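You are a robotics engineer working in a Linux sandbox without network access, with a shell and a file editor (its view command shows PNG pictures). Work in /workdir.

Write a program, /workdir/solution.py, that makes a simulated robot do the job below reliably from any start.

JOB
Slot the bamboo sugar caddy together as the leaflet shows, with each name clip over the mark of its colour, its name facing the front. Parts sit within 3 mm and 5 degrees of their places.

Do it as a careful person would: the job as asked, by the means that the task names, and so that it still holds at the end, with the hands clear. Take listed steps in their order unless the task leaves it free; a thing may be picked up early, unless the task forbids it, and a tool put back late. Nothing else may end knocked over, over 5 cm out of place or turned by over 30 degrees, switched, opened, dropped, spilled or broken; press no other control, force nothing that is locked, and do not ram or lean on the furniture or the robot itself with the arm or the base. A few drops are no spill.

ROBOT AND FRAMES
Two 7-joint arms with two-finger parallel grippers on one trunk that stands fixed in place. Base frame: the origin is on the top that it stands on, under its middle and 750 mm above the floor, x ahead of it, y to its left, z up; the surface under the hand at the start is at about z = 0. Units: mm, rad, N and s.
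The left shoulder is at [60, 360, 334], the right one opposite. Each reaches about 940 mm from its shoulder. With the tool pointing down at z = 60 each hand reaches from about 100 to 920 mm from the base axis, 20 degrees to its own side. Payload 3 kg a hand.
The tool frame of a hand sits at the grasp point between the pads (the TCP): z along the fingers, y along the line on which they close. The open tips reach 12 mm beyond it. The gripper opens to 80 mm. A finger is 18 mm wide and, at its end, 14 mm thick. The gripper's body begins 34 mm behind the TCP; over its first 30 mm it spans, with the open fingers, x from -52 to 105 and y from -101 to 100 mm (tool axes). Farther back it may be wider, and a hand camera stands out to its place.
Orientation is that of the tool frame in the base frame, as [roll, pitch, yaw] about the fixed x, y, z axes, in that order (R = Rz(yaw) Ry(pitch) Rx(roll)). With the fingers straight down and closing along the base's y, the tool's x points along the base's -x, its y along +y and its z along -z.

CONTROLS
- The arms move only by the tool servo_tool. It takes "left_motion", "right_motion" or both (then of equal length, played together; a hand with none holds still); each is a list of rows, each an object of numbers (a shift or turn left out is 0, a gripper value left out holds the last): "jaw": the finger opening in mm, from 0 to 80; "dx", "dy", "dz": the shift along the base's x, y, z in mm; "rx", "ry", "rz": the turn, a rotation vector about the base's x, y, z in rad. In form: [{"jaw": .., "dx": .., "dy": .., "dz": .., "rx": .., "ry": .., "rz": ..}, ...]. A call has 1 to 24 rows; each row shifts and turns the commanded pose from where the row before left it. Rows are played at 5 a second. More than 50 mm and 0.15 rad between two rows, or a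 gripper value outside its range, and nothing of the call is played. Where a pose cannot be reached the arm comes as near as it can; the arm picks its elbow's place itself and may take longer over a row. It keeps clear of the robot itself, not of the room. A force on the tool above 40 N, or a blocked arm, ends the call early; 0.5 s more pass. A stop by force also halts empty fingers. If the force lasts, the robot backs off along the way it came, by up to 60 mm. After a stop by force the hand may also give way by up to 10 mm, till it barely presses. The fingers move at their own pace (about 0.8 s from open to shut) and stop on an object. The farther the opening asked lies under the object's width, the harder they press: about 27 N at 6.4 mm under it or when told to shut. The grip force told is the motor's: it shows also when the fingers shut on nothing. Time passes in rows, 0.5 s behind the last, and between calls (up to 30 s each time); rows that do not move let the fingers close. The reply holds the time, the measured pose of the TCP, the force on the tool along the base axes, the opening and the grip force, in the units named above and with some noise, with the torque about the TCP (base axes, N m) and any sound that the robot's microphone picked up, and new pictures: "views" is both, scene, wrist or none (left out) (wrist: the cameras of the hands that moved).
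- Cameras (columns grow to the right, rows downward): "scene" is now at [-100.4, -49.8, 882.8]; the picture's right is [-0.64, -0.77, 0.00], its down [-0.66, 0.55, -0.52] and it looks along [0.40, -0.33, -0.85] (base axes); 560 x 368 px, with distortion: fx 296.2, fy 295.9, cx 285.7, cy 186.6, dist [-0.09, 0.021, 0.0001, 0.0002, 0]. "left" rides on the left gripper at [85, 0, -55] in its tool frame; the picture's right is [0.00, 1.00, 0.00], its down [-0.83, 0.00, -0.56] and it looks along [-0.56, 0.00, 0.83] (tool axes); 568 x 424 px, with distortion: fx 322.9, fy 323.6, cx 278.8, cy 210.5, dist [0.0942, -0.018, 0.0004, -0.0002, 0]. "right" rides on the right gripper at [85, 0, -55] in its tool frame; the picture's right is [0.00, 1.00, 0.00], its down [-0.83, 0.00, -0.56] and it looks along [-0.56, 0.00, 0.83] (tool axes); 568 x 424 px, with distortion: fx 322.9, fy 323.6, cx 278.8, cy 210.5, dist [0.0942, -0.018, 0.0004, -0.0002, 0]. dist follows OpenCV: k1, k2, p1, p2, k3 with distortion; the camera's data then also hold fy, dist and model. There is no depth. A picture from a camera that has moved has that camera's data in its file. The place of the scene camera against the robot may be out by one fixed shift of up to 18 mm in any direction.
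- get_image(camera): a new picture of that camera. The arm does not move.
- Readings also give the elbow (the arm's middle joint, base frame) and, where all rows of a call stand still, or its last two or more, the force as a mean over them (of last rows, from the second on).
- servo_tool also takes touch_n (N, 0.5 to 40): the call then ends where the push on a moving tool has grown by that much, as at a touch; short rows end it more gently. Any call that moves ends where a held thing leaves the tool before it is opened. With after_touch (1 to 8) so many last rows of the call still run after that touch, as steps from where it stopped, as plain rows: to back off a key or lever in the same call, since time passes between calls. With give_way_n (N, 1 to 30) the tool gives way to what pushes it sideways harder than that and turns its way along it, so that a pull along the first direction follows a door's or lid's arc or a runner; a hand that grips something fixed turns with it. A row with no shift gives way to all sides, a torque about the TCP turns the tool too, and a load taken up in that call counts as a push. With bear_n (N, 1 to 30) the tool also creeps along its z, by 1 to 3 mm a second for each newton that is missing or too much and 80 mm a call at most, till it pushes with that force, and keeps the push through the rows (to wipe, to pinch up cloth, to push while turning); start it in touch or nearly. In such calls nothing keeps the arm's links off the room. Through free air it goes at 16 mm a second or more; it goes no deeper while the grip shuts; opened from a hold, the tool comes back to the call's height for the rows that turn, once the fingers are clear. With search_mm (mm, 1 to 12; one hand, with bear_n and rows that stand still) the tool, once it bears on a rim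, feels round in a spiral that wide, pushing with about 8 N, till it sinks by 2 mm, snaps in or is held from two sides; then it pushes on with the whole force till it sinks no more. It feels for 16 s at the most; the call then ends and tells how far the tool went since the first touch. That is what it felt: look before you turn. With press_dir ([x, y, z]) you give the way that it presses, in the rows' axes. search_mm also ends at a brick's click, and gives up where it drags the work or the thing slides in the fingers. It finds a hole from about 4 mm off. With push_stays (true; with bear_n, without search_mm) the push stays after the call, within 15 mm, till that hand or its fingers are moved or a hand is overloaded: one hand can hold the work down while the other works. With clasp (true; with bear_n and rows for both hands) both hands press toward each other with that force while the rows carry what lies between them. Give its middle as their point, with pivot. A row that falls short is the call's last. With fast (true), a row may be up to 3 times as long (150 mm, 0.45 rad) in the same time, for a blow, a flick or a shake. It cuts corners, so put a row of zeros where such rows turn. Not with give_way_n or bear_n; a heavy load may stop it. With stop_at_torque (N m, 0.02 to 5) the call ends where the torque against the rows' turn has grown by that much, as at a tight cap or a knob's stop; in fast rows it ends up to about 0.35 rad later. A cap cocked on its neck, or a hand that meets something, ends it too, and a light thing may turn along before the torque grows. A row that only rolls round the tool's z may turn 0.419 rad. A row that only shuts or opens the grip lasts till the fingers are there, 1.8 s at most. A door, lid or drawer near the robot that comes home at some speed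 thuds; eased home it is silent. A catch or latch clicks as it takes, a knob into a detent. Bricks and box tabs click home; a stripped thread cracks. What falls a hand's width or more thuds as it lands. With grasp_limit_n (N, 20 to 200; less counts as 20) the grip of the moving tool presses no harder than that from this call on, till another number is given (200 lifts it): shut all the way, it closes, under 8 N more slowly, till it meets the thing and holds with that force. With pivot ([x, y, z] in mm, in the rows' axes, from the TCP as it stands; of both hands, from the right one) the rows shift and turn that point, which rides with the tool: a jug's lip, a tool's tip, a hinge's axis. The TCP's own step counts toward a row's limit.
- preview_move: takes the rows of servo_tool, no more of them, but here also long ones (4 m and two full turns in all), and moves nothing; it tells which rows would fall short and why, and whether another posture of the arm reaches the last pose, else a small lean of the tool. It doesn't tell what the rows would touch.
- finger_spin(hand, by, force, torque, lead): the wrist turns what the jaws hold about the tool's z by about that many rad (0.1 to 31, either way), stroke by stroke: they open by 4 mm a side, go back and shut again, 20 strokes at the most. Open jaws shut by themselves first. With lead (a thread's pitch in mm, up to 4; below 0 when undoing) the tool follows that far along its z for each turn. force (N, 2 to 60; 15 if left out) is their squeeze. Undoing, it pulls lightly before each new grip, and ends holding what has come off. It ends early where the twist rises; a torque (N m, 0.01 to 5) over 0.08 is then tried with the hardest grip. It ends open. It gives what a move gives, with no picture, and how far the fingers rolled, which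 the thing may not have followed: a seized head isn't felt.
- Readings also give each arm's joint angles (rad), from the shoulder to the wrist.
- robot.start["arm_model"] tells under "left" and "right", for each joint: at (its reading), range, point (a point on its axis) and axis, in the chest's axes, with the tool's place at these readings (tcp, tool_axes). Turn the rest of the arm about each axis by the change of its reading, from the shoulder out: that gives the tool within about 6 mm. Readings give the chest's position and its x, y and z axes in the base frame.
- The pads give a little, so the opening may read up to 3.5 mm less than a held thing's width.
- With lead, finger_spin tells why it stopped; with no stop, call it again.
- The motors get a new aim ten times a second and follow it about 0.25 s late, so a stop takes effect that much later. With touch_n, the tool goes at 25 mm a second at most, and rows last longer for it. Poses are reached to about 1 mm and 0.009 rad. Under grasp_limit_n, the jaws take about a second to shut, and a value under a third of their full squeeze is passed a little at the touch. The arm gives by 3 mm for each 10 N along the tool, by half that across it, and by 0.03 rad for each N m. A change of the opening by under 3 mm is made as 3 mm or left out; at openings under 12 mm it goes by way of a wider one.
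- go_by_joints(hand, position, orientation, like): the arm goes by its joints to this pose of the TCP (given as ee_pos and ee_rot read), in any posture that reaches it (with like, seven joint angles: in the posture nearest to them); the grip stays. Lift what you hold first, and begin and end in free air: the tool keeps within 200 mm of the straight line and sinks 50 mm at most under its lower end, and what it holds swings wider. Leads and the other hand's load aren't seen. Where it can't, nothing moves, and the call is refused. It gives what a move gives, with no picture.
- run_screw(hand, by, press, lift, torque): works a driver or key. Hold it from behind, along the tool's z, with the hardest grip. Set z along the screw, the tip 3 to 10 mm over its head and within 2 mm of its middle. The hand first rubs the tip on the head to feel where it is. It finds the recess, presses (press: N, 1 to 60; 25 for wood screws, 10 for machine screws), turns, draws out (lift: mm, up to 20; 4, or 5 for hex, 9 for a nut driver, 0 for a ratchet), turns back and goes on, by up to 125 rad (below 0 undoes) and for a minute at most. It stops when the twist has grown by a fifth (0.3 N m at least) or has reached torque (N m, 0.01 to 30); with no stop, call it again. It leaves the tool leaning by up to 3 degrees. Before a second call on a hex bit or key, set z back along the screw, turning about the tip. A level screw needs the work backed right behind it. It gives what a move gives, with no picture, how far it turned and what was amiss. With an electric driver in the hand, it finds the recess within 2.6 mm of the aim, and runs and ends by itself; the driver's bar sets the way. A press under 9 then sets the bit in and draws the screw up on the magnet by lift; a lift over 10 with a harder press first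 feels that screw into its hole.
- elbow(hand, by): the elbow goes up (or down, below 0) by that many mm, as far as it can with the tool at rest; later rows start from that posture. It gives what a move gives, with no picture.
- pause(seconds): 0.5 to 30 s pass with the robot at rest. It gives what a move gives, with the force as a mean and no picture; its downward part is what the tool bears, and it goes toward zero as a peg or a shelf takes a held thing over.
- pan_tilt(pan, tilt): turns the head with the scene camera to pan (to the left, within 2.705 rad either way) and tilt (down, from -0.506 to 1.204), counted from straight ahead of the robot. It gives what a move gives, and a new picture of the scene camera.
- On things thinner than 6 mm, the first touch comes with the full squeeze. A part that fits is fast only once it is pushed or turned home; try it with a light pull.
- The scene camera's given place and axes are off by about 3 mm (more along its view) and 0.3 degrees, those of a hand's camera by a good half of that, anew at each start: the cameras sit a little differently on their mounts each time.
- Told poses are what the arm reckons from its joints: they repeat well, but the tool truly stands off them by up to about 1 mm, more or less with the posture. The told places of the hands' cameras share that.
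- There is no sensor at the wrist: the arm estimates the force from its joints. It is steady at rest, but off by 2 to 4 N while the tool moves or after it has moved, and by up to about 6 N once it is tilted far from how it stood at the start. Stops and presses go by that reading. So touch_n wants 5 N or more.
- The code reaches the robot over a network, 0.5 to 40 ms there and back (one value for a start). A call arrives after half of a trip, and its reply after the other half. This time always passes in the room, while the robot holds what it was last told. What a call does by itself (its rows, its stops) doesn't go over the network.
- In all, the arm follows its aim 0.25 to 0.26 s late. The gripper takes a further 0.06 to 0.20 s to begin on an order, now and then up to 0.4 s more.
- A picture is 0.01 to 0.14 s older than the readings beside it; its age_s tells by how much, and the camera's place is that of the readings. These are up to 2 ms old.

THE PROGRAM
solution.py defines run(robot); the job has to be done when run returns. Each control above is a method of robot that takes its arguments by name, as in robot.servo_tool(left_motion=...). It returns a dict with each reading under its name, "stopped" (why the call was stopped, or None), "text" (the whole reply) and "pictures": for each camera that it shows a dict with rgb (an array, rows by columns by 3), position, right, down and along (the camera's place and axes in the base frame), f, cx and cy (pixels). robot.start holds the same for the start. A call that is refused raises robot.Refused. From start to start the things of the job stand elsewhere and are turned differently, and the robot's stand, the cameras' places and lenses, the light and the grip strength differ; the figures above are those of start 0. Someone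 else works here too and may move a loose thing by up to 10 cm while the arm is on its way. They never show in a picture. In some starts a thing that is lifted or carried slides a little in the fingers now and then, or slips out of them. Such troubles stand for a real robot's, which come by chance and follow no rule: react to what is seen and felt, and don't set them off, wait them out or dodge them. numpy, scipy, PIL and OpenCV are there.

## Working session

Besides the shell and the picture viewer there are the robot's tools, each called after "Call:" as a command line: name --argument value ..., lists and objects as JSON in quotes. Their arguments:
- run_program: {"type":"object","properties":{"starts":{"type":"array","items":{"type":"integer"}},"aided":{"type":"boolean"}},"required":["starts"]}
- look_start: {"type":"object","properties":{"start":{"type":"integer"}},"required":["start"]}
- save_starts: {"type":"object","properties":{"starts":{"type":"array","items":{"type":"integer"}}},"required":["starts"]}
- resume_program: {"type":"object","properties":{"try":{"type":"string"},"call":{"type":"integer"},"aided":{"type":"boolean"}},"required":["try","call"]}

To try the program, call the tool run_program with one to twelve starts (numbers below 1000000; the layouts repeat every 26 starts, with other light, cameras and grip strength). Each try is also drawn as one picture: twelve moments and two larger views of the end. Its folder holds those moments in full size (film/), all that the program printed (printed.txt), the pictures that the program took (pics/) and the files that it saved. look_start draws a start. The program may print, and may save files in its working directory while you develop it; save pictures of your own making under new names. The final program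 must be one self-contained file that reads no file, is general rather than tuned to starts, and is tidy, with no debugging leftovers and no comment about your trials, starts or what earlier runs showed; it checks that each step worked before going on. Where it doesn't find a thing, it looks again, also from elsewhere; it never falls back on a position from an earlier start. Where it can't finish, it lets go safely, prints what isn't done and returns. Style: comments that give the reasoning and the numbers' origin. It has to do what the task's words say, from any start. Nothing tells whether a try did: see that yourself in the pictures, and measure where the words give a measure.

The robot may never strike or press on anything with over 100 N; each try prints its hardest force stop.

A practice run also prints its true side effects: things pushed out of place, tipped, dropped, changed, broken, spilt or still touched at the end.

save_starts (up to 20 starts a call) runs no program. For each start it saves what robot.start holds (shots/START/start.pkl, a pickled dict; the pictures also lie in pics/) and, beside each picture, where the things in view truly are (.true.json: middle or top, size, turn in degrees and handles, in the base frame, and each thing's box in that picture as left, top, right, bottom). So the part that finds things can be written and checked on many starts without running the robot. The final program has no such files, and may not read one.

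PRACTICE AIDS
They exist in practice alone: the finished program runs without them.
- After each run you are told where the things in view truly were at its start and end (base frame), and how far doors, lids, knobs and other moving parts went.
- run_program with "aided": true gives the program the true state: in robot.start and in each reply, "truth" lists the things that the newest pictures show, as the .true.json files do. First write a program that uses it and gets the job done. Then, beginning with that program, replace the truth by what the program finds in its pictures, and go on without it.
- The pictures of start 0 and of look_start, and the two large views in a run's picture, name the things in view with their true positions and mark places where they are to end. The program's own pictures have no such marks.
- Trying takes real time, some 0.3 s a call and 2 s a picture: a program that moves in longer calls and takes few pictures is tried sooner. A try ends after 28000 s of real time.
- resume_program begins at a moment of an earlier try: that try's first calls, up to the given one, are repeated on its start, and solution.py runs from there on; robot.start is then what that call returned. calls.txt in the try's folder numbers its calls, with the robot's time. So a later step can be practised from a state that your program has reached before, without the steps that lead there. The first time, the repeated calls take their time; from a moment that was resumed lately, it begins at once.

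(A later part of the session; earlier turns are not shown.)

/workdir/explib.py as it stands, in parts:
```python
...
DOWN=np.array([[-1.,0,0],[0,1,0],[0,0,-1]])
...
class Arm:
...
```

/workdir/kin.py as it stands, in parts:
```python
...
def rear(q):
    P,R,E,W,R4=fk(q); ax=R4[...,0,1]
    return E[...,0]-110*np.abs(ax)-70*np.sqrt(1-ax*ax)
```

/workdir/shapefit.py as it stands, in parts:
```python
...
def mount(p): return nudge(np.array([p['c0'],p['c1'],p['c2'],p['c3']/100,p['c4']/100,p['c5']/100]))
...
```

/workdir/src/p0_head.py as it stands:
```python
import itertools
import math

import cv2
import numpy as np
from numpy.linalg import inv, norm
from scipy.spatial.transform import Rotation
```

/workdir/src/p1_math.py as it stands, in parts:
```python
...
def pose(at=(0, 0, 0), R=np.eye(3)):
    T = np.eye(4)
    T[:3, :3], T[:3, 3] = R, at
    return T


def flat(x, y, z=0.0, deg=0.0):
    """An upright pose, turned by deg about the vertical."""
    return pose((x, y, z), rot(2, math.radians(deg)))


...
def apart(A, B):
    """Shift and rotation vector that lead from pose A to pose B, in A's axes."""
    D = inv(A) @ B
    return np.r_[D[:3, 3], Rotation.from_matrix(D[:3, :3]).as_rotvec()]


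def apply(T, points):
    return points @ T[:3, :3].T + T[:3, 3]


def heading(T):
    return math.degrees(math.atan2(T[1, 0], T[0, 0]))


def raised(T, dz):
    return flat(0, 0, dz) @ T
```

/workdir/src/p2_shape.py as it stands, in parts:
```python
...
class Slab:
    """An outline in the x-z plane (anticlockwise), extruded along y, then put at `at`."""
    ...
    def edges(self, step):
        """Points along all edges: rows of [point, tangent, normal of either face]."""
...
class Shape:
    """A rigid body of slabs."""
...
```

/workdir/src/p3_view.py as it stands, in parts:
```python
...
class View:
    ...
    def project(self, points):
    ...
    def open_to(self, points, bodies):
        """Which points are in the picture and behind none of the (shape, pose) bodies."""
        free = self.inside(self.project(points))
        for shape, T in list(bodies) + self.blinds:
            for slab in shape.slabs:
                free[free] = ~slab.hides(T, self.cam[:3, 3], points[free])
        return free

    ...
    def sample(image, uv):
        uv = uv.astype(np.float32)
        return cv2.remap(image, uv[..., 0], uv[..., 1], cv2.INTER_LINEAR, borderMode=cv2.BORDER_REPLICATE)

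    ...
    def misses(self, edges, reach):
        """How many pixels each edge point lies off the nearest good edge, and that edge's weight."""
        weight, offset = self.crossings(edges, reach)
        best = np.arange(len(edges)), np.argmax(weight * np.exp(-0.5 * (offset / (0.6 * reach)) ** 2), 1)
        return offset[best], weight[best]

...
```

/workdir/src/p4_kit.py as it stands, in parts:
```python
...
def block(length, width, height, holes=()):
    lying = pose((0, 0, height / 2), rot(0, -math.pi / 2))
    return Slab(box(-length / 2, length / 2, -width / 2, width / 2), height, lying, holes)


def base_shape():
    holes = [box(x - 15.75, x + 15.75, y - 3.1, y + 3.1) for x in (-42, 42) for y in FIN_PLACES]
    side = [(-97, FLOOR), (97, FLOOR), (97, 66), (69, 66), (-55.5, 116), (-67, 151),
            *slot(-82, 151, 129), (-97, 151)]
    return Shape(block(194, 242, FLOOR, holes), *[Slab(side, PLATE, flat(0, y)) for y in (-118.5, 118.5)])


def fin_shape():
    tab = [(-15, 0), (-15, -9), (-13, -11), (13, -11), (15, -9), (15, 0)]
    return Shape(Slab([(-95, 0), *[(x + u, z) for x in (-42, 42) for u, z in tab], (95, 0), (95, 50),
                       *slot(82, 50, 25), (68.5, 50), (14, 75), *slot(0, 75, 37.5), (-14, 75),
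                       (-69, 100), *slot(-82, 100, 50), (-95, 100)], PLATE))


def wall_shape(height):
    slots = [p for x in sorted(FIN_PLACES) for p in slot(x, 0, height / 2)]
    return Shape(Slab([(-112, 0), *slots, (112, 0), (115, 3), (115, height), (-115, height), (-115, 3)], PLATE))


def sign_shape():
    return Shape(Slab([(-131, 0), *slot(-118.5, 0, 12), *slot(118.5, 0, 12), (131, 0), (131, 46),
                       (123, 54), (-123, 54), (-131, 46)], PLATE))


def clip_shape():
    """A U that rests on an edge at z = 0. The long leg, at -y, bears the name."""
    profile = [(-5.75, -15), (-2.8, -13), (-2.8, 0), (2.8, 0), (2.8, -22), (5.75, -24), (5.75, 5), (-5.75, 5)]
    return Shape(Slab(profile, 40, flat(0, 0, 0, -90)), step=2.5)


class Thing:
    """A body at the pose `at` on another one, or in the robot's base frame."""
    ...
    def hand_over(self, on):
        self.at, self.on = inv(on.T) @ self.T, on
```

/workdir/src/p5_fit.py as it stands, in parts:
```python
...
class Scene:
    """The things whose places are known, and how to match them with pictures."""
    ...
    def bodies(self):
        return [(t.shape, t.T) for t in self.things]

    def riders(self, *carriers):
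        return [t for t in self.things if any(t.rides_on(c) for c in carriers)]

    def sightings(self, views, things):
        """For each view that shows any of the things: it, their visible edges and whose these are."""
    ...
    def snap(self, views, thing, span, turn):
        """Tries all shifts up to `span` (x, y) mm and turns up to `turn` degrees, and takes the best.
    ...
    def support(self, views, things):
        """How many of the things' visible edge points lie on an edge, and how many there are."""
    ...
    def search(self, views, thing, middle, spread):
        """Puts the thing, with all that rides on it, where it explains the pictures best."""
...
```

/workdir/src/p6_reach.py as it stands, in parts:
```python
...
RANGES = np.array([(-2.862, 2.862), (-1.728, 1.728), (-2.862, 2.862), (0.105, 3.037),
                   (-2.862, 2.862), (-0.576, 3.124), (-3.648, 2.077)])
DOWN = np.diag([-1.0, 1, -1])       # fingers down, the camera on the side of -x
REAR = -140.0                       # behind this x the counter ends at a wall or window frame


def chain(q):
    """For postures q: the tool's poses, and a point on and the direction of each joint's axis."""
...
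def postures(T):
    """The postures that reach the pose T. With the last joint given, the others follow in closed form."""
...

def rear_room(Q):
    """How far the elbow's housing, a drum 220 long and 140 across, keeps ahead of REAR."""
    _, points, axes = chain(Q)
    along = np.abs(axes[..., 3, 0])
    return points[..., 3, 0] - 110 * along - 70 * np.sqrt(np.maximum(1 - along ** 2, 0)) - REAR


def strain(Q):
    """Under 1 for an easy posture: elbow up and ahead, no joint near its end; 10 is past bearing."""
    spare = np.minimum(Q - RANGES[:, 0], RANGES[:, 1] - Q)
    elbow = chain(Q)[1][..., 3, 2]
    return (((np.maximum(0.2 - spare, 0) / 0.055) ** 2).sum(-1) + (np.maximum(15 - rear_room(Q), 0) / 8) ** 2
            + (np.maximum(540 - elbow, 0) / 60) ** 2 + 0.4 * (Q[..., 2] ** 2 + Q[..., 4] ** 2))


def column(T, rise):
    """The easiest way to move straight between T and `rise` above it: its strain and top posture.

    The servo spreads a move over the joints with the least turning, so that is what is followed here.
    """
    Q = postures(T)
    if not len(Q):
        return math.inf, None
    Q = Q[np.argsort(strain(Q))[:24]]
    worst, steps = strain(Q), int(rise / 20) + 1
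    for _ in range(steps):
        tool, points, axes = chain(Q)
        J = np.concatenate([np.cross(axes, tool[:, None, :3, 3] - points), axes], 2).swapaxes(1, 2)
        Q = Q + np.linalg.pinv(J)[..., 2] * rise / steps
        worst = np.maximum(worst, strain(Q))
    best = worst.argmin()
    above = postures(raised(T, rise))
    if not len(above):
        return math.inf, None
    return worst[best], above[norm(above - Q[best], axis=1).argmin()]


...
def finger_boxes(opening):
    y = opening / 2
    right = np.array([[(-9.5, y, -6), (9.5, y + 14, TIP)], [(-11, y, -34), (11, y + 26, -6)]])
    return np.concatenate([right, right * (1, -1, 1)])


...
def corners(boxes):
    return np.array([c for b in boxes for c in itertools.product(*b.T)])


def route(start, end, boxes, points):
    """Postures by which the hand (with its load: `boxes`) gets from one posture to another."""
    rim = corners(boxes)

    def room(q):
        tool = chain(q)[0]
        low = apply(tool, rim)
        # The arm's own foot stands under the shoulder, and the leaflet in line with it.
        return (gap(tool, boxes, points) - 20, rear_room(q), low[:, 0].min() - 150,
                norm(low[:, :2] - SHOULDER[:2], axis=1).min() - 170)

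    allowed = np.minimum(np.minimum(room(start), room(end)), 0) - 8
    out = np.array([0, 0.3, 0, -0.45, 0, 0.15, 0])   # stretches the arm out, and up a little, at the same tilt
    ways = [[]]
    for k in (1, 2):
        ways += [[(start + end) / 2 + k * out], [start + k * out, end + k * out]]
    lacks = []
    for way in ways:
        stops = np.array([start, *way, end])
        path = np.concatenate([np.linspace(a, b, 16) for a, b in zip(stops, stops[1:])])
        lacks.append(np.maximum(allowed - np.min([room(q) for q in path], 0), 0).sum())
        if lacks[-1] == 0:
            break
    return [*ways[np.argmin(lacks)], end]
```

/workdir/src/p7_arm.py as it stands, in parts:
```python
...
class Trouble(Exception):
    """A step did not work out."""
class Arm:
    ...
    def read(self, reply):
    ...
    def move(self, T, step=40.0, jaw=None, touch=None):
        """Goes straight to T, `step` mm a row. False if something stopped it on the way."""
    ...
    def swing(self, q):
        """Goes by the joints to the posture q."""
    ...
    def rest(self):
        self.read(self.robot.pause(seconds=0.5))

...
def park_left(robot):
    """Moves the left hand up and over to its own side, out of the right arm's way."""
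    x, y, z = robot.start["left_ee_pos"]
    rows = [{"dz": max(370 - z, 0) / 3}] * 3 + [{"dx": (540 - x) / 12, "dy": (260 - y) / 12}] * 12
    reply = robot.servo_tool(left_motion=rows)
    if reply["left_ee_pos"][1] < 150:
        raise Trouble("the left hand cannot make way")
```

```bash
cd /workdir; cat > src/p8_job.py <<'E'


# ---------------------------------------------------------------- the job

Grip = collections.namedtuple("Grip", "fuss at width")   # `at`: the TCP in the part's frame
Plan = collections.namedtuple("Plan", "cost grip seat short pick place")

EYE = np.array([85.0, 0, -55])    # the hand camera in the tool's axes; it looks 55.7 degrees down
EYE_DIP = 55.7
IN_SLOT = (2, 0.7, 1, 0.01, 0.005, 0.005)      # the play of a part in its holder
IN_HAND = (3, 1.5, 3, 0.005, 0.04, 0.015)      # how a part may have slid between the pads


def tool_pose(x, z, turn, lean):
    return flat(x, 0, z, turn) @ pose(R=rot(1, math.radians(lean)) @ DOWN)


def face_grips(spots, width):
    """Grips by the two faces at the spots (x, z). A lean about the closing line costs nothing in hold."""
    return [Grip((lean / 20) ** 2, tool_pose(x, z, turn, lean), width)
            for lean in (0, 8, -8, 16, -16, 24, -24, 32, -32) for x, z in spots for turn in (0, 180)]


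def end_grips():
    """Grips of a clip by its ends, for where the hand has no room crosswise; the tips just clear the rail."""
    return [Grip(8 + (lean / 20) ** 2, tool_pose(0, 0.7 + 2.5 * math.tan(math.radians(abs(lean))), turn, lean)
                 @ flat(0, 0, -TIP), 40.0) for lean in (0, 10, -10, 18, -18, 25, -25) for turn in (90, -90)]


class Part(Thing):
    """`entry`: how far above its seat the part first meets the caddy."""

    def __init__(self, name, shape, on, at, grips, entry, seats=()):
        super().__init__(name, shape, on, at)
        self.grips, self.entry, self.seats = grips, entry, seats
        self.bounds = np.array([shape.points.min(0), shape.points.max(0)])


class Job:
    def __init__(self, robot):
        self.robot, self.arm, self.scene = robot, Arm(robot), Scene()
        self.base = Thing("caddy base", base_shape())
        self.fin_holder = Thing("fin holder", Shape(block(150, 190, 18)))
        self.wall_holder = Thing("wall holder", Shape(block(270, 274, 18)))
        self.rail = Thing("clip rail", Shape(block(270, 40, 7), Slab(box(-135, 135, 7, 40), PLATE)))
        self.fins = [Part(f"fin {i + 1}", fin_shape(), self.fin_holder, flat(0, y, 18),
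                          face_grips([(0, 67)], PLATE), 11, [flat(0, place, FLOOR)])
                     for i, (y, place) in enumerate(zip((65, 0, -65), (58, 0, -58)))]
        # A seated wall is flush with the fins, so it is gripped between two of them. The hand's body,
        # 34 mm above the TCP, has to stay over the next wall, which is 25 mm higher.
        self.walls = [Part(f"{name} cross wall", wall_shape(height), self.wall_holder, flat(x, 0, 5, 90),
                           face_grips([(29, height - deep), (-29, height - deep)], PLATE), entry,
                           [flat(place, 0, FLOOR, deg) for deg in (90, -90)])
                      for name, height, deep, entry, x, place in (("high", 100, 9, 135, -115, -82),
                                                                  ("middle", 75, 4, 80, -35, 0),
                                                                  ("low", 50, 4, 50, 115, 82))]
        self.sign = Part("header sign", sign_shape(), self.wall_holder, flat(45, 0, 5, 90),
                         face_grips([(0, 44)], PLATE), 34, [flat(-82, 0, 117, deg) for deg in (90, -90)])
        self.clips = [Part("name clip", clip_shape(), self.rail, flat(x, 0, 40),
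                           face_grips([(0, 1)], 11.5) + end_grips(), 24) for x in (-105, -35, 35, 105)]
        self.parts = [*self.fins, *self.walls, self.sign, *self.clips]
        self.done = []

    # ------------------------------------------------------------ getting about

    def obstacles(self, but=None):
        """Points on all that stands on the board: the upper edges, and a curtain down from them."""
        tops = [apply(t.T, t.shape.points[t.shape.edges[:, 2:, 2].max(1) > 0.3])
                for t in self.scene.things if t is not but and t.on is not self.arm.hand]
        if not tops:
            return np.array([[0.0, 0, 0]])
        points = np.concatenate([np.concatenate(tops) - (0, 0, down) for down in range(0, 180, 8)])
        return points[points[:, 2] > 0]

    def load(self):
        return next((p for p in self.parts if p.on is self.arm.hand), None)

    def travel(self, q):
        boxes = [HOUSING, finger_boxes(self.arm.width)]
        if self.load():
            held = apply(self.load().at, corners([self.load().bounds]))
            boxes.append([(held.min(0), held.max(0))])
        for stop in route(self.arm.q, q, np.concatenate(boxes), self.obstacles()[::3]):
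            self.arm.swing(stop)
        self.arm.rest()

    def look(self, target, distance, dips, bearings):
        """A picture of the target from the easiest of the given directions (degrees), earlier ones preferred."""
        points, options = self.obstacles()[::3], []
        for (i, dip), (j, bearing) in itertools.product(enumerate(dips), enumerate(bearings)):
            T = tool_pose(0, 0, bearing, dip - EYE_DIP)
            way = rot(2, math.radians(bearing)) @ rot(1, math.radians(dip))[:, 0]
            T[:3, 3] = target - distance * way - T[:3, :3] @ EYE
            Q = postures(T)
            if len(Q) and gap(T, np.concatenate([HOUSING, finger_boxes(80)]), points) > 35:
                cost = strain(Q) + 0.2 * norm(Q - self.arm.q, axis=1)
                options.append((cost.min() + i + 0.3 * j, Q[cost.argmin()]))
        if not options:
            raise Trouble("there is no place to look from")
        self.travel(min(options, key=lambda o: o[0])[1])
        return self.arm.view()

    def look_down(self, x, y, height=430):
        return self.look((x, y, 0), height, (88, 78, 68), (0, 90, -90, 45, -45, 135, -135))

    # ------------------------------------------------------------ finding

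    def survey(self):
        """Finds base, holders and rail in the right arm's work area, and trues the camera on them."""
        views = [self.look_down(360, y) for y in (-190, -460, -730)]
        stands = (self.base, self.wall_holder, self.fin_holder, self.rail)
        for stand in stands:
            self.scene.things += [stand] + [p for p in self.parts if p.on is stand]
            self.scene.search(views, stand, (380, -460), (250, 500))
        views += [self.read_names(), self.read_marks()]
        self.scene.fit(views, {**{s: ANYWHERE for s in stands}, self.arm.camera: MOUNT})
        return views

    def patch(self, view, T, xs, ys, zs):
        """The colours of a grid of points on a body at T, or None unless they are all in sight."""
        points = apply(T, np.array(list(itertools.product(xs, ys, zs)), float))
        if view.open_to(points, self.scene.bodies()).mean() < 0.9:
            return None
        return view.sample(view.rgb, view.project(points)[None])[0] + 1

    def read_names(self):
        """Reads each clip's colour, and turns its frame so that the lettered face is at -y."""
        side = -1 if apply(inv(self.rail.T), self.base.T[:3, 3])[1] > 0 else 1
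        bearing = heading(self.rail.T) - 90 * side
        view = self.look(apply(self.rail.T, np.array([0, 0, 35])), 270, (50, 58), bearing + np.array([0, 20, -20]))
        self.follow(self.rail, view)
        for clip in self.clips:
            face = self.patch(view, self.rail.T @ flat(clip.at[0, 3], 0, 40), range(-16, 17), [6 * side], range(-13, 1))
            top = self.patch(view, clip.T, range(-14, 15, 2), (-2, 0, 2), [5.2])
            if face is None or top is None:
                raise Trouble("a clip is out of sight")
            pale = face.min(1) / face.max(1)
            clip.lettering = np.percentile(pale, 92) - np.percentile(pale, 25)
            clip.colour = np.median(top, 0)
            clip.at = flat(clip.at[0, 3], 0, 40, 0 if (clip.lettering > 0.1) == (side < 0) else 180)
        return view

    def read_marks(self):
        """Gives each clip its seat: over the mark whose colour is most like its own."""
        bearing = heading(self.base.T) + 180
        view = self.look(apply(self.base.T, np.array([FRONT, 0, 8])), 280, (56, 62), bearing + np.array([0, 15, -15, 30, -30]))
        self.follow(self.base, view)
        marks = [self.patch(view, self.base.T, [FRONT + 0.5], range(y - 9, y + 10, 2), (6.5, 8, 9.5)) for y in BAYS]
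        if any(m is None for m in marks):
            raise Trouble("a mark is out of sight")
        self.marks = [np.median(m, 0) for m in marks]
        unlike = np.array([[norm(tint(c.colour) - tint(m)) for m in self.marks] for c in self.clips])
        order = min(itertools.permutations(range(4)), key=lambda o: unlike[range(4), o].sum())
        for clip, i in zip(self.clips, order):
            clip.seats = [flat(82, BAYS[i], FLOOR + 50, 90)]
        return view

    def follow(self, stand, view):
        """Brings the place of a base, holder or rail up to date."""
        self.scene.snap([view], stand, (4, 4), 0.8)
        self.scene.fit([view], {stand: ANYWHERE})

    # ------------------------------------------------------------ planning a part's way

    def landing(self, part, T, grip, points, shorts=(0,)):
        """Cost, top posture and least release height for the hand that holds the part at T."""
        best = (math.inf, 0)
        for short in shorts:
            tool = raised(T, short) @ grip.at
            room = min(gap(tool, HOUSING, points), gap(tool, finger_boxes(grip.width + 16), points) + 5)
            if room > 2 and gap(tool, finger_boxes(grip.width + 1), points) > 0.2:
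                best = min(best, ((max(7 - room, 0) / 2) ** 2 + short, short))
        if best[0] == math.inf:
            return math.inf, None, 0
        # The part travels 25 mm above the highest thing on the board.
        cost, q = column(T @ grip.at, points[:, 2].max() + 25 - T[2, 3] - part.bounds[0, 2])
        return cost + best[0], q, best[1]

    def plan(self, part):
        points = self.obstacles(but=part)
        best = Plan(math.inf, *[None] * 5)
        for grip in sorted(part.grips, key=lambda g: g.fuss):
            if grip.fuss >= best.cost or gap(grip.at, HOUSING, part.shape.points) < 8:
                continue
            cost, pick, _ = self.landing(part, part.T, grip, points)
            for seat in part.seats:
                if grip.fuss + cost < best.cost:
                    more, place, short = self.landing(part, self.base.T @ seat, grip, points, (0, 3, 6, 10))
                    if place is not None:
                        total = grip.fuss + cost + more + 0.1 * norm(place - pick)
                        best = min(best, Plan(total, grip, seat, short, pick, place), key=lambda p: p.cost)
        if best.cost > 40:
            raise Trouble("the arm cannot reach it")
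        return best

    # ------------------------------------------------------------ handling a part

    def pick(self, part, plan):
        arm, holder, grip = self.arm, part.on, plan.grip
        self.travel(plan.pick)
        top = arm.hand.T[2, 3]
        self.follow(holder, arm.view())
        if not arm.move(raised(part.T @ grip.at, 45), jaw=grip.width + 16):
            raise Trouble("the hand was stopped above it")
        view = arm.view()
        self.scene.fit([view], {holder: ANYWHERE, part: IN_SLOT}, (6, 4, 3, 2))
        if not arm.move(part.T @ grip.at, step=5, touch=7):
            raise Trouble("the fingers met something")
        arm.grip(0)
        if abs(arm.width - grip.width) > 2.5:
            raise Trouble("the jaws did not close on it")
        part.hand_over(arm.hand)
        self.feel(part, arm.view())
        arm.move(raised(arm.aim, 28), step=7)
        arm.move(raised(arm.aim, top - arm.aim[2, 3]), step=30)

    def feel(self, part, view):
        self.scene.fit([view], {part: IN_HAND}, (14, 9, 6, 4, 3))

    def insert(self, part, plan):
        arm = self.arm
        self.travel(plan.place)

        def tool(height):
            return raised(self.base.T @ plan.seat @ inv(part.at), height)

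        for height in (part.entry + 12, part.entry + 4):
            view = arm.view()
            self.follow(self.base, view)
            self.feel(part, view)
            if not arm.move(tool(height), step=25):
                raise Trouble("it met something above its place")
        arm.move(tool(plan.short or -3), step=4, touch=10)
        arm.grip(plan.grip.width + 12)
        part.hand_over(self.base)
        arm.move(raised(arm.aim, 45), step=15)
        view = arm.view()
        self.scene.fit([view], {self.base: ANYWHERE, part: IN_HAND}, (6, 4, 3, 2))
        arm.move(raised(arm.aim, chain(plan.place)[0][2, 3] - arm.aim[2, 3]))

    def work(self):
        park_left(self.robot)
        self.survey()
        for part in self.parts:
            plan = self.plan(part)
            self.pick(part, plan)
            self.insert(part, plan)
            self.done.append(part)


def tint(rgb):
    """A colour's direction away from grey: the same in light and in shade."""
    c = np.log(rgb) - np.log(rgb).mean()
    return c / (norm(c) + 0.1)


def run(robot):
    job = Job(robot)
    try:
        job.work()
    except Trouble as trouble:
        print("Not done:", trouble)
E
sed -i 's/^import itertools/import collections\nimport itertools/' src/p0_head.py
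cat > build.py <<'E'
import glob,sys
src=''.join(open(f).read() for f in sorted(glob.glob('/workdir/src/p*.py')))
if len(sys.argv)>1 and sys.argv[1]=='dev': src+='\n\n'+open('/workdir/devhook.py').read()
open('/workdir/solution.py','w').write(src)
E
cat > devhook.py <<'E'
# ---- development logging
import time, pickle, functools
np.set_printoptions(precision=1, suppress=True, linewidth=200)
_J = [None]; _N = [0]; _TR = {}; _LOG = open('log.txt', 'w')
def L(*a):
    print(*a, file=_LOG); _LOG.flush()
def d6(A, B):
    v = apart(A, B); return np.r_[v[:3], np.degrees(v[3:])]
def _wrap(cls, name, after, before=None):
    f = getattr(cls, name)
    @functools.wraps(f)
    def g(self, *a, **k):
        t0 = time.process_time(); b = before(self, *a, **k) if before else None
        r = f(self, *a, **k); after(self, r, b, time.process_time() - t0, *a, **k); return r
    setattr(cls, name, g)
class _R:
    def __init__(s, r): s._r = r; s.n = 0; s.t = 0; s.truth = []
    def __getattr__(s, n):
        f = getattr(s._r, n)
        if n in ('start', 'Refused'): return f
        def g(**k):
            s.n += 1; r = f(**k); s.t = r.get('t', s.t)
            if r.get('truth'): s.truth = r['truth']
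            snd = [l for l in r.get('text', '').split('\n') if 'sound' in l.lower() or 'heard' in l.lower()]
            if snd: L('   SOUND', snd)
            if r.get('stopped'): L('   STOP', r['stopped'][:150])
            return r
        return g
def _overlay(v, name):
    sc = _J[0].scene; s = 1.5
    im = cv2.resize(np.clip(v.rgb * 220 / np.percentile(v.rgb, 98), 0, 255).astype(np.uint8), None, fx=s, fy=s, interpolation=cv2.INTER_CUBIC)
    if sc.things:
        for _, E, o in sc.sightings([v], sc.things):
            miss, w = v.misses(E, 3)
            for u, m, ww in zip(v.project(E[:, 0]), miss, w):
                cv2.circle(im, tuple(np.round(((u + .5) * s - .5) * 8).astype(int)), 6, (0, 255, 0) if ww * np.exp(-.5 * m ** 2) > .4 else (255, 0, 0), -1, cv2.LINE_AA, 3)
    cv2.imwrite(f'{name}.jpg', im[..., ::-1])
def _truth(t):
    c = apply(t.T, (t.shape.points.min(0) + t.shape.points.max(0)) / 2)
    m = [x for x in _J[0].robot.truth if x['name'].split()[-1] in t.name.split() and (t.name.split()[-1] not in ('wall', 'holder') or x['name'] == t.name)]
    if not m: return ''
    x = min(m, key=lambda x: norm(x['centre'] - c))
    return f"TRUE-est {(x['centre'] - c) @ t.T[:3, :3]} yaw {x['yaw']} tilt {x['tilt']}"
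def _view(self, v, b, dt):
    _N[0] += 1; v.n = _N[0]; j = _J[0]
    v.state = dict(rgb=v.rgb.astype(np.uint8), told=v.told, f=v.f, centre=v.centre, dist=v.dist, hand=self.hand.T, width=self.width, mount=v.mount.at,
                   things=[(t.name, t.on.name if t.on else None, t.at) for t in j.scene.things], truth=j.robot.truth)
    pickle.dump(v.state, open(f'v{v.n:03d}.pkl', 'wb'))
    L(f' view {v.n} call {j.robot.n} t {j.robot.t}')
_wrap(Arm, 'view', _view)
_wrap(Arm, 'move', lambda s, r, b, dt, T, **k: L('  move', T[:3, 3], k, 'err', s.hand.T[:3, 3] - T[:3, 3], np.degrees(apart(T, s.hand.T)[3:]), 'F', s.force, 'w', s.width))
_wrap(Arm, 'swing', lambda s, r, b, dt, q: L('  swing', chain(q)[0][:3, 3], np.round(q, 2).tolist(), 'dq', round(np.abs(q - s.q).max(), 2), 'rear', round(float(rear_room(s.q)))))
_wrap(Arm, 'grip', lambda s, r, b, dt, w: L('  grip', w, s.width, 'F', s.force))
def _fit(s, r, b, dt, views, free, *a):
    import inspect
    if any(f.function == 'search' for f in inspect.stack(0)[:6]): return
    for t, at in zip(free, b):
        if t.shape is None: L('   fit', t.name, apart(np.eye(4), t.at) * (1, 1, 1, 1e3, 1e3, 1e3)); continue
        h, c = s.support(views, s.riders(t))
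        L('   fit', t.name, d6(at, t.at), f'{h / max(c, 1):.2f} of {c}', t.T[:3, 3], round(heading(t.T), 1), _truth(t))
    for v in views: _overlay(v, f'o{v.n:03d}')
_wrap(Scene, 'fit', _fit, lambda s, views, free, *a: [t.at for t in free])
def _snap(s, r, b, dt, views, t, *a):
    import inspect
    if not any(f.function == 'search' for f in inspect.stack(0)[:6]) and norm(d6(b, t.at)) > 1.5: L('   snap', t.name, d6(b, t.at))
_wrap(Scene, 'snap', _snap, lambda s, views, t, *a: t.at)
_wrap(Scene, 'search', lambda s, r, b, dt, views, t, *a: L('   search', t.name, t.T[:3, 3], round(heading(t.T), 1), sorted([round(x[0]) for x in r])[::-1][:5] if isinstance(r, list) else r, f'{dt:.1f}s'))
_wrap(Job, 'plan', lambda s, p, b, dt, part: L('== plan', part.name, f'cost {p.cost:.1f} fuss {p.grip.fuss:.1f} short {p.short}', p.grip.at[:3, 3], p.grip.at[:3, 2], p.grip.at[:3, 0], heading(p.seat), f'{dt:.1f}s'))
_wrap(Job, 'read_marks', lambda s, r, b, dt: L('   clips', [(c.colour, round(c.lettering, 2), c.seats[0][1, 3]) for c in s.clips], 'marks', s.marks))
_wrap(Job, '__init__', lambda s, r, b, dt, robot: _J.__setitem__(0, s))
_run = run
def run(robot):
    _run(_R(robot))
    j = _J[0]
    for p in j.done: L('end', p.name, min((d6(s, p.at) for s in p.seats), key=norm))
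    print('calls', j.robot.n, 't', j.robot.t, 'cpu', round(time.process_time()))
E
python3 build.py dev; cat > t_plan.py <<'E'
import sys,time,json,glob,pickle,os
os.chdir('/tmp')
exec(''.join(open(f).read() for f in sorted(glob.glob('/workdir/src/p*.py'))))
np.set_printoptions(precision=2,suppress=True,linewidth=160)
class R: pass
for s in map(int,sys.argv[1:]):
    th={}
    for f in glob.glob(f'/workdir/shots/{s}/pics/*.true.json'):
        for t in json.load(open(f))['things']: th[t['name']]=t
    r=R(); r.start=pickle.load(open(f'/workdir/shots/{s}/start.pkl','rb'))
    j=Job(r); b=th['long grey board']; K=flat(*b['centre'][:2],8,b['yaw']-90)@flat(-30,0); b=th['caddy base']
    j.base.at=flat(*b['centre'][:2],8,b['yaw']-90); j.fin_holder.at=K@flat(10,-270); j.wall_holder.at=K@flat(29,290); j.rail.at=K@flat(165,-20,0,90)
    j.scene.things=[j.base,j.fin_holder,j.wall_holder,j.rail]+j.parts
    for c,i in zip(j.clips,(1,3,0,2)): c.seats=[flat(82,BAYS[i],66,90)]
    print('== start',s); q=j.arm.q
    for p in j.parts:
        t0=time.time()
        try: pl=j.plan(p)
        except Trouble as e: print(p.name,e); p.on,p.at=j.base,p.seats[0]; continue
        bx=np.concatenate([HOUSING,finger_boxes(20)]); r1=route(q,pl.pick,bx,j.obstacles()[::3])
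        held=apply(inv(pl.grip.at),corners([p.bounds])); r2=route(pl.pick,pl.place,np.concatenate([bx,[(held.min(0),held.max(0))]]),j.obstacles(p)[::3]); q=pl.place
        print(f'{p.name:18s} cost {pl.cost:.1f} fuss {pl.grip.fuss:.1f} short {pl.short} x {pl.grip.at[0,3]:.0f} seat {heading(pl.seat):.0f}',pl.pick,pl.place,len(r1),len(r2),f'{time.time()-t0:.1f}s')
        p.on,p.at=j.base,pl.seat
E
python3 t_plan.py 12 0 11 19
```

```text
== start 12
fin 1              cost 0.9 fuss 0.6 short 0 x 0 seat 0 [-0.57 -0.12 -0.16  2.36 -0.22  1.12 -0.57] [ 0.22 -0.52 -0.37  2.7  -0.2   1.22  0.06] 1 1 0.9s
fin 2              cost 1.1 fuss 0.6 short 0 x 0 seat 0 [ 0.43  0.02 -1.26  2.22 -0.2   1.12 -0.7 ] [-0.85 -0.52  0.54  2.67  0.17  1.19 -0.45] 1 1 0.8s
fin 3              cost 0.4 fuss 0.2 short 0 x 0 seat 0 [-0.8   0.09 -0.14  2.13 -0.11  1.01 -0.85] [-0.38 -0.47 -0.1   2.71 -0.12  1.03 -0.36] 1 1 0.6s
high cross wall    cost 4.5 fuss 1.4 short 0 x 29 seat -90 [ 1.63 -0.59 -0.7   2.63 -0.54  1.44 -0.24] [-1.79 -1.12  0.89  2.76  0.85  1.79  0.12] 1 2 3.1s
middle cross wall  cost 2.8 fuss 0.0 short 0 x 29 seat -90 [ 0.6  -0.43 -0.    2.73 -0.    0.84 -0.94] [-1.35 -0.92  0.94  2.79  0.78  1.15  0.57] 2 1 4.0s
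low cross wall     cost 1.1 fuss 0.0 short 0 x -29 seat 90 [ 0.1  -0.06  0.21  2.43  0.02  0.77 -1.24] [-0.29 -0.26 -0.06  2.65 -0.02  0.75 -1.87] 1 1 4.1s
header sign        cost 6.3 fuss 1.4 short 0 x 0 seat -90 [ 0.74 -0.08 -0.18  2.43 -0.41  1.07 -0.73] [-1.68 -1.17  0.99  2.88  0.98  1.73  0.15] 1 1 2.4s
name clip          cost 0.2 fuss 0.0 short 0 x 0 seat 90 [-0.35  0.06 -0.13  2.28  0.01  0.8  -2.02] [-0.29 -0.26 -0.06  2.65 -0.02  0.75 -1.87] 1 1 0.9s
name clip          cost 2.3 fuss 0.0 short 0 x 0 seat 90 [ 0.33 -0.01 -0.68  2.37 -0.01  0.78  1.26] [-0.08 -0.32  0.02  2.71  0.01  0.75  1.53] 1 1 1.2s
name clip          cost 0.5 fuss 0.0 short 0 x 0 seat 90 [-0.28 -0.05  0.07  2.43  0.01  0.77 -1.75] [-0.5  -0.19  0.02  2.58  0.01  0.75 -2.02] 1 1 0.7s
name clip          cost 2.3 fuss 0.0 short 0 x 0 seat 90 [-0.16 -0.07  0.1   2.45  0.01  0.76  1.53] [-0.15 -0.3  -0.06  2.69 -0.03  0.75  1.41] 1 1 0.8s
== start 0
fin 1              cost 3.2 fuss 2.6 short 0 x 0 seat 0 [-0.48 -0.07 -0.36  2.32 -0.43  1.32 -0.6 ] [-0.45 -0.54  0.15  2.75 -0.08  1.46 -0.27] 1 1 1.7s
fin 2              cost 3.0 fuss 2.6 short 0 x 0 seat 0 [-0.97  0.07  0.04  2.16 -0.45  1.31 -0.7 ] [-0.99 -0.54  0.52  2.71 -0.03  1.4  -0.54] 1 1 1.7s
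fin 3              cost 2.1 fuss 1.4 short 0 x 0 seat 0 [-0.88  0.16 -0.17  2.04 -0.35  1.2  -0.85] [-1.35 -0.61  0.71  2.71  0.1   1.24 -0.82] 1 1 1.2s
high cross wall    cost 11.7 fuss 1.4 short 0 x 29 seat -90 [ 2.07 -1.24 -0.9   2.79 -0.73  1.87  0.27] [-2.12 -1.21  0.9   2.79  0.73  1.85 -0.24] 2 3 3.9s
middle cross wall  cost 12.7 fuss 0.6 short 6 x 29 seat -90 [ 1.78 -1.09 -0.95  2.79 -0.86  1.6  -3.2 ] [-1.85 -1.08  0.96  2.77  0.87  1.59 -3.08] 3 2 4.9s
low cross wall     cost 2.1 fuss 0.0 short 0 x -29 seat 90 [ 0.26 -0.34  0.01  2.73  0.    0.76 -1.27] [-0.59 -0.46  0.04  2.83  0.03  0.77 -2.11] 1 1 5.2s
header sign        cost 11.7 fuss 1.4 short 0 x 0 seat -90 [ 0.75 -0.38 -0.17  2.73 -0.45  1.09 -0.66] [-1.96 -1.23  0.95  2.93  0.83  1.77 -0.18] 1 3 3.0s
name clip          cost 1.2 fuss 0.0 short 0 x 0 seat 90 [-0.62 -0.08 -0.02  2.45 -0.    0.76  0.96] [-0.55 -0.45 -0.01  2.83 -0.    0.77  1.05] 1 1 1.5s
name clip          cost 4.8 fuss 0.2 short 0 x 0 seat 90 [-0.57 -0.15  0.02  2.52  0.17  0.84 -2.2 ] [-1.28 -1.03  1.03  2.84  0.99  1.32 -2.56] 1 1 1.2s
name clip          cost 0.5 fuss 0.0 short 0 x 0 seat 90 [-0.37 -0.26  0.01  2.66  0.01  0.75 -1.9 ] [-0.71 -0.34  0.02  2.73  0.01  0.75 -2.23] 1 1 0.7s
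name clip          cost 4.4 fuss 0.0 short 0 x 0 seat 90 [-0.19 -0.31  0.01  2.71  0.    0.75  1.41] [-1.33 -0.91  1.01  2.84  0.85  1.09  0.57] 1 1 0.9s
== start 11
fin 1              cost 1.5 fuss 0.6 short 0 x 0 seat 0 [-0.54 -0.35 -0.11  2.6  -0.22  1.13 -0.51] [-0.93 -0.67  0.63  2.76  0.67  1.19  0.75] 1 1 0.8s
fin 2              cost 4.5 fuss 2.6 short 0 x 0 seat 0 [-0.44 -0.08 -0.25  2.33 -0.37  1.36 -0.51] [-1.41 -0.91  0.83  2.78  0.89  1.69  0.36] 1 1 1.0s
fin 3              cost 12.4 fuss 2.6 short 0 x 0 seat 0 [-0.93  0.04  0.15  2.19 -0.4   1.35 -0.6 ] [-1.61 -1.23  0.87  2.87  0.88  1.96  0.12] 1 1 1.0s
high cross wall    cost 1.6 fuss 1.4 short 0 x 29 seat 90 [ 1.36 -0.36 -0.23  2.55 -0.25  1.34 -0.3 ] [ 0.17 -0.47 -0.09  2.65 -0.02  1.38  0.06] 2 1 1.8s
middle cross wall  cost 6.1 fuss 0.2 short 3 x 29 seat 90 [ 0.85 -0.34  0.03  2.62 -0.1   0.97 -0.63] [-1.16 -1.05  0.98  2.78  0.75  1.35 -0.88] 1 2 3.6s
low cross wall     cost 3.7 fuss 0.0 short 0 x 29 seat 90 [-0.02 -0.02  0.64  2.37  0.02  0.78 -0.97] [ 1.74  0.95 -2.1   2.82  0.88  1.13 -1.15] 1 1 3.9s
header sign        cost 1.8 fuss 1.4 short 0 x 0 seat 90 [ 0.84 -0.06 -0.07  2.4  -0.33  1.12 -0.6 ] [ 0.09 -0.48 -0.    2.8   0.01  1.25  0.03] 3 1 1.8s
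name clip          cost 7.9 fuss 0.2 short 0 x 0 seat 90 [-0.04 -0.15 -0.29  2.54 -0.27  0.71  1.44] [-1.46 -1.16  1.06  2.88  0.85  1.34  1.9 ] 1 1 1.6s
name clip          cost 9.0 fuss 8.0 short 0 x 0 seat 90 [-0.21 -0.2   0.    2.56  0.    0.78 -3.35] [-0.3  -0.38 -0.06  2.73 -0.03  0.79 -1.96] 1 1 0.9s
name clip          cost 17.7 fuss 9.6 short 3 x 0 seat 90 [ 0.16  0.03 -0.2   2.24 -0.01  1.31 -0.03] [-1.87 -1.11  0.97  2.83  0.83  1.73 -0.09] 1 1 1.0s
name clip          cost 14.3 fuss 9.6 short 3 x -0 seat 90 [-0.43  0.04  0.54  2.23  0.03  1.31 -3.05] [-0.78 -0.38  0.17  2.69  0.43  1.15 -2.5 ] 1 1 0.8s
== start 19
fin 1              cost 0.2 fuss 0.0 short 0 x 0 seat 0 [-0.85 -0.21  0.09  2.5   0.02  0.85 -0.79] [-0.43 -0.4   0.05  2.68  0.03  0.86  1.29] 1 1 0.4s
fin 2              cost 1.6 fuss 0.2 short 0 x 0 seat 0 [-0.63 -0.02 -0.2   2.27 -0.13  0.99 -0.76] [-1.16 -0.7   0.68  2.77  0.61  1.12  0.75] 1 1 0.7s
fin 3              cost 3.5 fuss 1.4 short 0 x 0 seat 0 [-0.69  0.23 -0.16  1.94 -0.29  1.28 -0.73] [-1.72 -1.06  0.92  2.77  0.92  1.71  0.27] 1 1 1.0s
high cross wall    cost 1.2 fuss 0.6 short 0 x 29 seat 90 [ 1.09 -0.56 -0.23  2.73 -0.31  1.21 -0.51] [-0.61 -0.42  0.43  2.58  0.15  1.23 -0.18] 2 1 1.2s
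middle cross wall  cost 1.3 fuss 0.0 short 0 x 29 seat 90 [ 0.6  -0.43  0.01  2.73  0.    0.84 -0.97] [-0.51 -0.48  0.12  2.77  0.07  0.85 -0.33] 1 1 1.3s
low cross wall     cost 1.2 fuss 0.0 short 0 x 29 seat 90 [ 1.48  0.02 -1.04  2.35  0.02  0.79 -1.15] [-0.61 -0.32  0.01  2.71  0.    0.76 -0.48] 1 1 2.9s
header sign        cost 0.9 fuss 0.6 short 0 x 0 seat 90 [ 0.82 -0.13 -0.29  2.49 -0.34  0.96 -0.82] [-0.15 -0.39 -0.01  2.73 -0.02  1.09 -0.03] 1 1 1.8s
name clip          cost 3.3 fuss 0.0 short 0 x 0 seat 90 [-0.46  0.08  0.01  2.26 -0.    0.8  -2.02] [ 1.58  0.77 -2.19  2.81  0.75  0.99 -1.12] 1 2 1.9s
name clip          cost 11.9 fuss 8.2 short 3 x -0 seat 90 [-0.42  0.08  0.11  2.2  -0.07  1.04 -3.41] [-0.8  -0.14  0.2   2.47  0.23  0.9  -2.2 ] 2 1 2.0s
name clip          cost 15.2 fuss 9.6 short 3 x -0 seat 90 [-0.06  0.19 -0.1   2.03 -0.05  1.36 -3.29] [-1.86 -0.69  0.87  2.72  0.71  1.43 -2.95] 1 1 0.7s
name clip          cost 6.1 fuss 0.6 short 3 x 0 seat 90 [ 0.64 -0.06 -0.61  2.42 -0.43  0.82 -1.24] [-0.63 -0.18  0.07  2.53 -0.12  1.05 -0.36] 1 1 0.9s
```

```bash
cd /workdir; python3 - <<'E'
s=open('src/p6_reach.py').read()
s=s.replace("REAR = -140.0                       # behind this x the counter ends at a wall or window frame\n","")
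s=s.replace('''def rear_room(Q):
    """How far the elbow's housing, a drum 220 long and 140 across, keeps ahead of REAR."""''','''def rear_room(Q, rear):
    """How far the elbow's housing, a drum 220 long and 140 across, keeps ahead of x = rear."""''').replace("- REAR\n","- rear\n")
s=s.replace('''def strain(Q):
    """Under 1 for an easy posture: elbow up and ahead, no joint near its end; 10 is past bearing."""
    spare = np.minimum(Q - RANGES[:, 0], RANGES[:, 1] - Q)
    elbow = chain(Q)[1][..., 3, 2]
    return (((np.maximum(0.2 - spare, 0) / 0.055) ** 2).sum(-1) + (np.maximum(15 - rear_room(Q), 0) / 8) ** 2
            + (np.maximum(540 - elbow, 0) / 60) ** 2 + 0.4 * (Q[..., 2] ** 2 + Q[..., 4] ** 2))
''','''def strain(Q, rear):
    """Under 1 for an easy posture, about 10 for one past bearing.

    Easy: no joint near its end, the elbow up, ahead of `rear` and off the neck, the arm hardly twisted.
    """
    spare = np.minimum(Q - RANGES[:, 0], RANGES[:, 1] - Q)
    elbow = chain(Q)[1][..., 3, :]
    lacks = [*np.moveaxis((0.2 - spare) / 0.055, -1, 0), (15 - rear_room(Q, rear)) / 8,
             (540 - elbow[..., 2]) / 60, (230 - norm(elbow[..., :2], axis=-1)) / 30]
    return (np.maximum(lacks, 0) ** 2).sum(0) + 0.6 * (Q[..., 2] ** 2 + Q[..., 4] ** 2)
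''')
s=s.replace("def column(T, rise):","def column(T, rise, rear):").replace("strain(Q))[:24]","strain(Q, rear))[:24]").replace("worst, steps = strain(Q), ","worst, steps = strain(Q, rear), ").replace("np.maximum(worst, strain(Q))","np.maximum(worst, strain(Q, rear))")
s=s.replace("def route(start, end, boxes, points):","def route(start, end, boxes, points, rear):").replace("rear_room(q), low","rear_room(q, rear), low")
open('src/p6_reach.py','w').write(s)
s=open('src/p8_job.py').read()
s=s.replace("        self.done = []\n","        self.done = []\n        self.rear = -140.0   # the elbow keeps ahead of this x: behind the robot are a wall and a window\n")
s=s.replace("self.obstacles()[::3]):","self.obstacles()[::3], self.rear):").replace("cost = strain(Q) +","cost = strain(Q, self.rear) +").replace("- part.bounds[0, 2])","- part.bounds[0, 2], self.rear)")
s=s.replace("        views += [self.read_names()","        # The holders stand on a board at the counter's front edge, 580 mm from its back.\n        self.rear = (self.fin_holder.T[0, 3] + self.wall_holder.T[0, 3]) / 2 - 555\n        views += [self.read_names()")
open('src/p8_job.py','w').write(s)
s=open('t_plan.py').read()
s=s.replace("    print('== start',s)","    j.rear=(j.fin_holder.T[0,3]+j.wall_holder.T[0,3])/2-555\n    print('== start',s)").replace("[::3])","[::3],j.rear)")
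open('t_plan.py','w').write(s)
s=open('devhook.py').read().replace("rear_room(s.q)","rear_room(s.q, _J[0].rear)"); open('devhook.py','w').write(s)
E
python3 t_plan.py 12 0 16 | cut -c1-190; python3 build.py dev
```

```text
== start 12
fin 1              cost 0.9 fuss 0.6 short 0 x 0 seat 0 [-0.57 -0.12 -0.16  2.36 -0.22  1.12 -0.57] [ 0.22 -0.52 -0.37  2.7  -0.2   1.22  0.06] 1 1 0.9s
fin 2              cost 1.1 fuss 0.2 short 0 x 0 seat 0 [-0.84 -0.05 -0.02  2.3  -0.12  0.99 -0.76] [-0.34 -0.54  0.02  2.77 -0.04  1.05 -0.27] 1 1 0.9s
fin 3              cost 0.3 fuss 0.2 short 0 x 0 seat 0 [-0.8   0.09 -0.14  2.13 -0.11  1.01 -0.85] [-0.38 -0.47 -0.1   2.71 -0.12  1.03 -0.36] 1 1 0.7s
high cross wall    cost 4.8 fuss 1.4 short 0 x 29 seat -90 [ 0.61 -0.48  0.28  2.66 -0.15  1.27 -0.63] [-1.79 -1.12  0.89  2.76  0.85  1.79  0.12] 1 2 3.5s
middle cross wall  cost 5.6 fuss 0.2 short 3 x 29 seat -90 [ 0.63 -0.38  0.01  2.67 -0.13  0.95 -0.82] [-1.08 -0.64  0.6   2.78  0.54  1.06  0.72] 1 1 5.7s
low cross wall     cost 1.1 fuss 0.0 short 0 x -29 seat 90 [ 0.1  -0.06  0.21  2.43  0.02  0.77 -1.24] [-0.29 -0.26 -0.06  2.65 -0.02  0.75 -1.87] 1 1 3.1s
header sign        cost 7.6 fuss 1.4 short 0 x 0 seat -90 [ 0.74 -0.08 -0.18  2.43 -0.41  1.07 -0.73] [-1.68 -1.17  0.99  2.88  0.98  1.73  0.15] 1 1 1.8s
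name clip          cost 0.2 fuss 0.0 short 0 x 0 seat 90 [-0.35  0.06 -0.13  2.28  0.01  0.8  -2.02] [-0.29 -0.26 -0.06  2.65 -0.02  0.75 -1.87] 1 1 0.7s
name clip          cost 2.3 fuss 0.0 short 0 x 0 seat 90 [ 0.33 -0.01 -0.68  2.37 -0.01  0.78  1.26] [-0.08 -0.32  0.02  2.71  0.01  0.75  1.53] 1 1 0.8s
name clip          cost 0.5 fuss 0.0 short 0 x 0 seat 90 [-0.28 -0.05  0.07  2.43  0.01  0.77 -1.75] [-0.5  -0.19  0.02  2.58  0.01  0.75 -2.02] 1 1 0.5s
name clip          cost 2.3 fuss 0.0 short 0 x 0 seat 90 [-0.06 -0.07  0.    2.45  0.    0.76 -1.6 ] [-0.22 -0.3   0.01  2.69  0.    0.75 -1.75] 1 1 0.6s
== start 0
fin 1              cost 3.2 fuss 2.6 short 0 x 0 seat 0 [-0.48 -0.07 -0.36  2.32 -0.43  1.32 -0.6 ] [-0.45 -0.54  0.15  2.75 -0.08  1.46 -0.27] 1 1 0.9s
fin 2              cost 3.0 fuss 1.4 short 0 x 0 seat 0 [-1.39  0.01  0.41  2.23 -0.37  1.19 -0.76] [-0.01 -0.63 -0.47  2.76 -0.4   1.4  -0.15] 1 1 0.9s
fin 3              cost 1.7 fuss 0.6 short 0 x 0 seat 0 [-1.06  0.11 -0.03  2.1  -0.27  1.09 -0.91] [-0.4  -0.58 -0.29  2.76 -0.33  1.2  -0.42] 1 1 0.7s
high cross wall    cost 13.0 fuss 1.4 short 0 x 29 seat -90 [ 2.   -1.16 -0.86  2.8  -0.7   1.81  0.21] [-2.12 -1.21  0.9   2.79  0.73  1.85 -0.24] 1 3 2.2s
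middle cross wall  cost 14.3 fuss 0.6 short 6 x 29 seat -90 [ 1.77 -1.08 -0.95  2.79 -0.85  1.58 -0.06] [-1.78 -1.    0.91  2.78  0.82  1.52  0.12] 2 2 2.8s
low cross wall     cost 2.1 fuss 0.0 short 0 x -29 seat 90 [ 0.26 -0.34  0.01  2.73  0.    0.76 -1.27] [-0.59 -0.46  0.04  2.83  0.03  0.77 -2.11] 1 1 2.7s
header sign        cost 12.3 fuss 1.4 short 0 x 0 seat -90 [ 0.75 -0.38 -0.17  2.73 -0.45  1.09 -0.66] [-1.96 -1.23  0.95  2.93  0.83  1.77 -0.18] 1 3 1.8s
name clip          cost 1.2 fuss 0.0 short 0 x 0 seat 90 [-0.62 -0.08 -0.02  2.45 -0.    0.76  0.96] [-0.55 -0.45 -0.01  2.83 -0.    0.77  1.05] 1 1 1.0s
name clip          cost 6.3 fuss 0.0 short 0 x 0 seat 90 [-0.52 -0.18  0.01  2.57  0.    0.75 -2.05] [ 0.77 -1.11 -1.08  2.86 -0.98  1.26 -1.03] 1 1 0.9s
name clip          cost 0.5 fuss 0.0 short 0 x 0 seat 90 [-0.37 -0.26  0.01  2.66  0.01  0.75 -1.9 ] [-0.71 -0.34  0.02  2.73  0.01  0.75 -2.23] 1 1 0.5s
name clip          cost 6.0 fuss 0.0 short 0 x 0 seat 90 [-0.17 -0.31 -0.02  2.71 -0.01  0.75 -1.72] [-2.58  0.96  2.1   2.83 -0.9   1.14 -1.27] 1 2 1.1s
== start 16
fin 1              cost 0.8 fuss 0.6 short 0 x 0 seat 0 [-0.47 -0.05 -0.18  2.29 -0.2   1.13 -0.57] [ 0.05 -0.41 -0.15  2.64 -0.1   1.19 -0.06] 1 1 0.5s
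fin 2              cost 0.4 fuss 0.2 short 0 x 0 seat 0 [ 0.03  0.02 -0.81  2.22 -0.1   1.   -0.76] [-0.48 -0.47  0.22  2.7   0.06  1.03 -0.36] 1 1 0.4s
fin 3              cost 0.1 fuss 0.0 short 0 x 0 seat 0 [-1.02  0.11  0.13  2.12 -0.02  0.91 -0.91] [-0.34 -0.46 -0.1   2.73 -0.06  0.87 -0.42] 1 1 0.2s
high cross wall    cost 3.4 fuss 1.4 short 0 x 29 seat -90 [ 0.82 -0.44  0.07  2.64 -0.25  1.27 -0.6 ] [-1.24 -0.71  0.54  2.76  0.6   1.43  0.45] 1 2 2.3s
middle cross wall  cost 1.6 fuss 0.0 short 0 x 29 seat -90 [ 0.6  -0.39  0.01  2.69  0.01  0.84 -1.  ] [-0.3  -0.49 -0.06  2.78 -0.04  0.86  1.2 ] 1 1 2.1s
low cross wall     cost 1.1 fuss 0.0 short 0 x -29 seat 90 [-0.31 -0.01  0.66  2.37  0.01  0.78 -1.27] [-0.32 -0.19  0.03  2.58  0.01  0.76 -1.9 ] 1 1 2.6s
header sign        cost 4.8 fuss 1.4 short 0 x 0 seat -90 [ 1.03 -0.05 -0.44  2.39 -0.43  1.07 -0.76] [-1.24 -0.73  0.68  2.87  0.74  1.34  0.42] 1 1 1.6s
name clip          cost 0.2 fuss 0.0 short 0 x 0 seat 90 [-0.34  0.13 -0.07  2.2   0.01  0.82 -2.02] [-0.32 -0.19  0.03  2.58  0.01  0.75 -1.9 ] 1 1 0.6s
name clip          cost 2.3 fuss 0.0 short 0 x 0 seat 90 [-0.12  0.06 -0.17  2.29  0.01  0.79 -1.9 ] [-0.04 -0.25  0.02  2.65  0.01  0.75 -1.63] 1 1 0.7s
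name clip          cost 0.5 fuss 0.0 short 0 x 0 seat 90 [-0.22  0.01  0.07  2.35 -0.    0.78  1.38] [-0.28 -0.12 -0.13  2.51 -0.02  0.76  1.14] 1 1 0.6s
name clip          cost 2.3 fuss 0.0 short 0 x 0 seat 90 [-0.66 -0.02  0.65  2.38  0.01  0.78 -1.63] [-0.23 -0.23  0.07  2.62  0.02  0.75 -1.78] 1 1 0.5s
```

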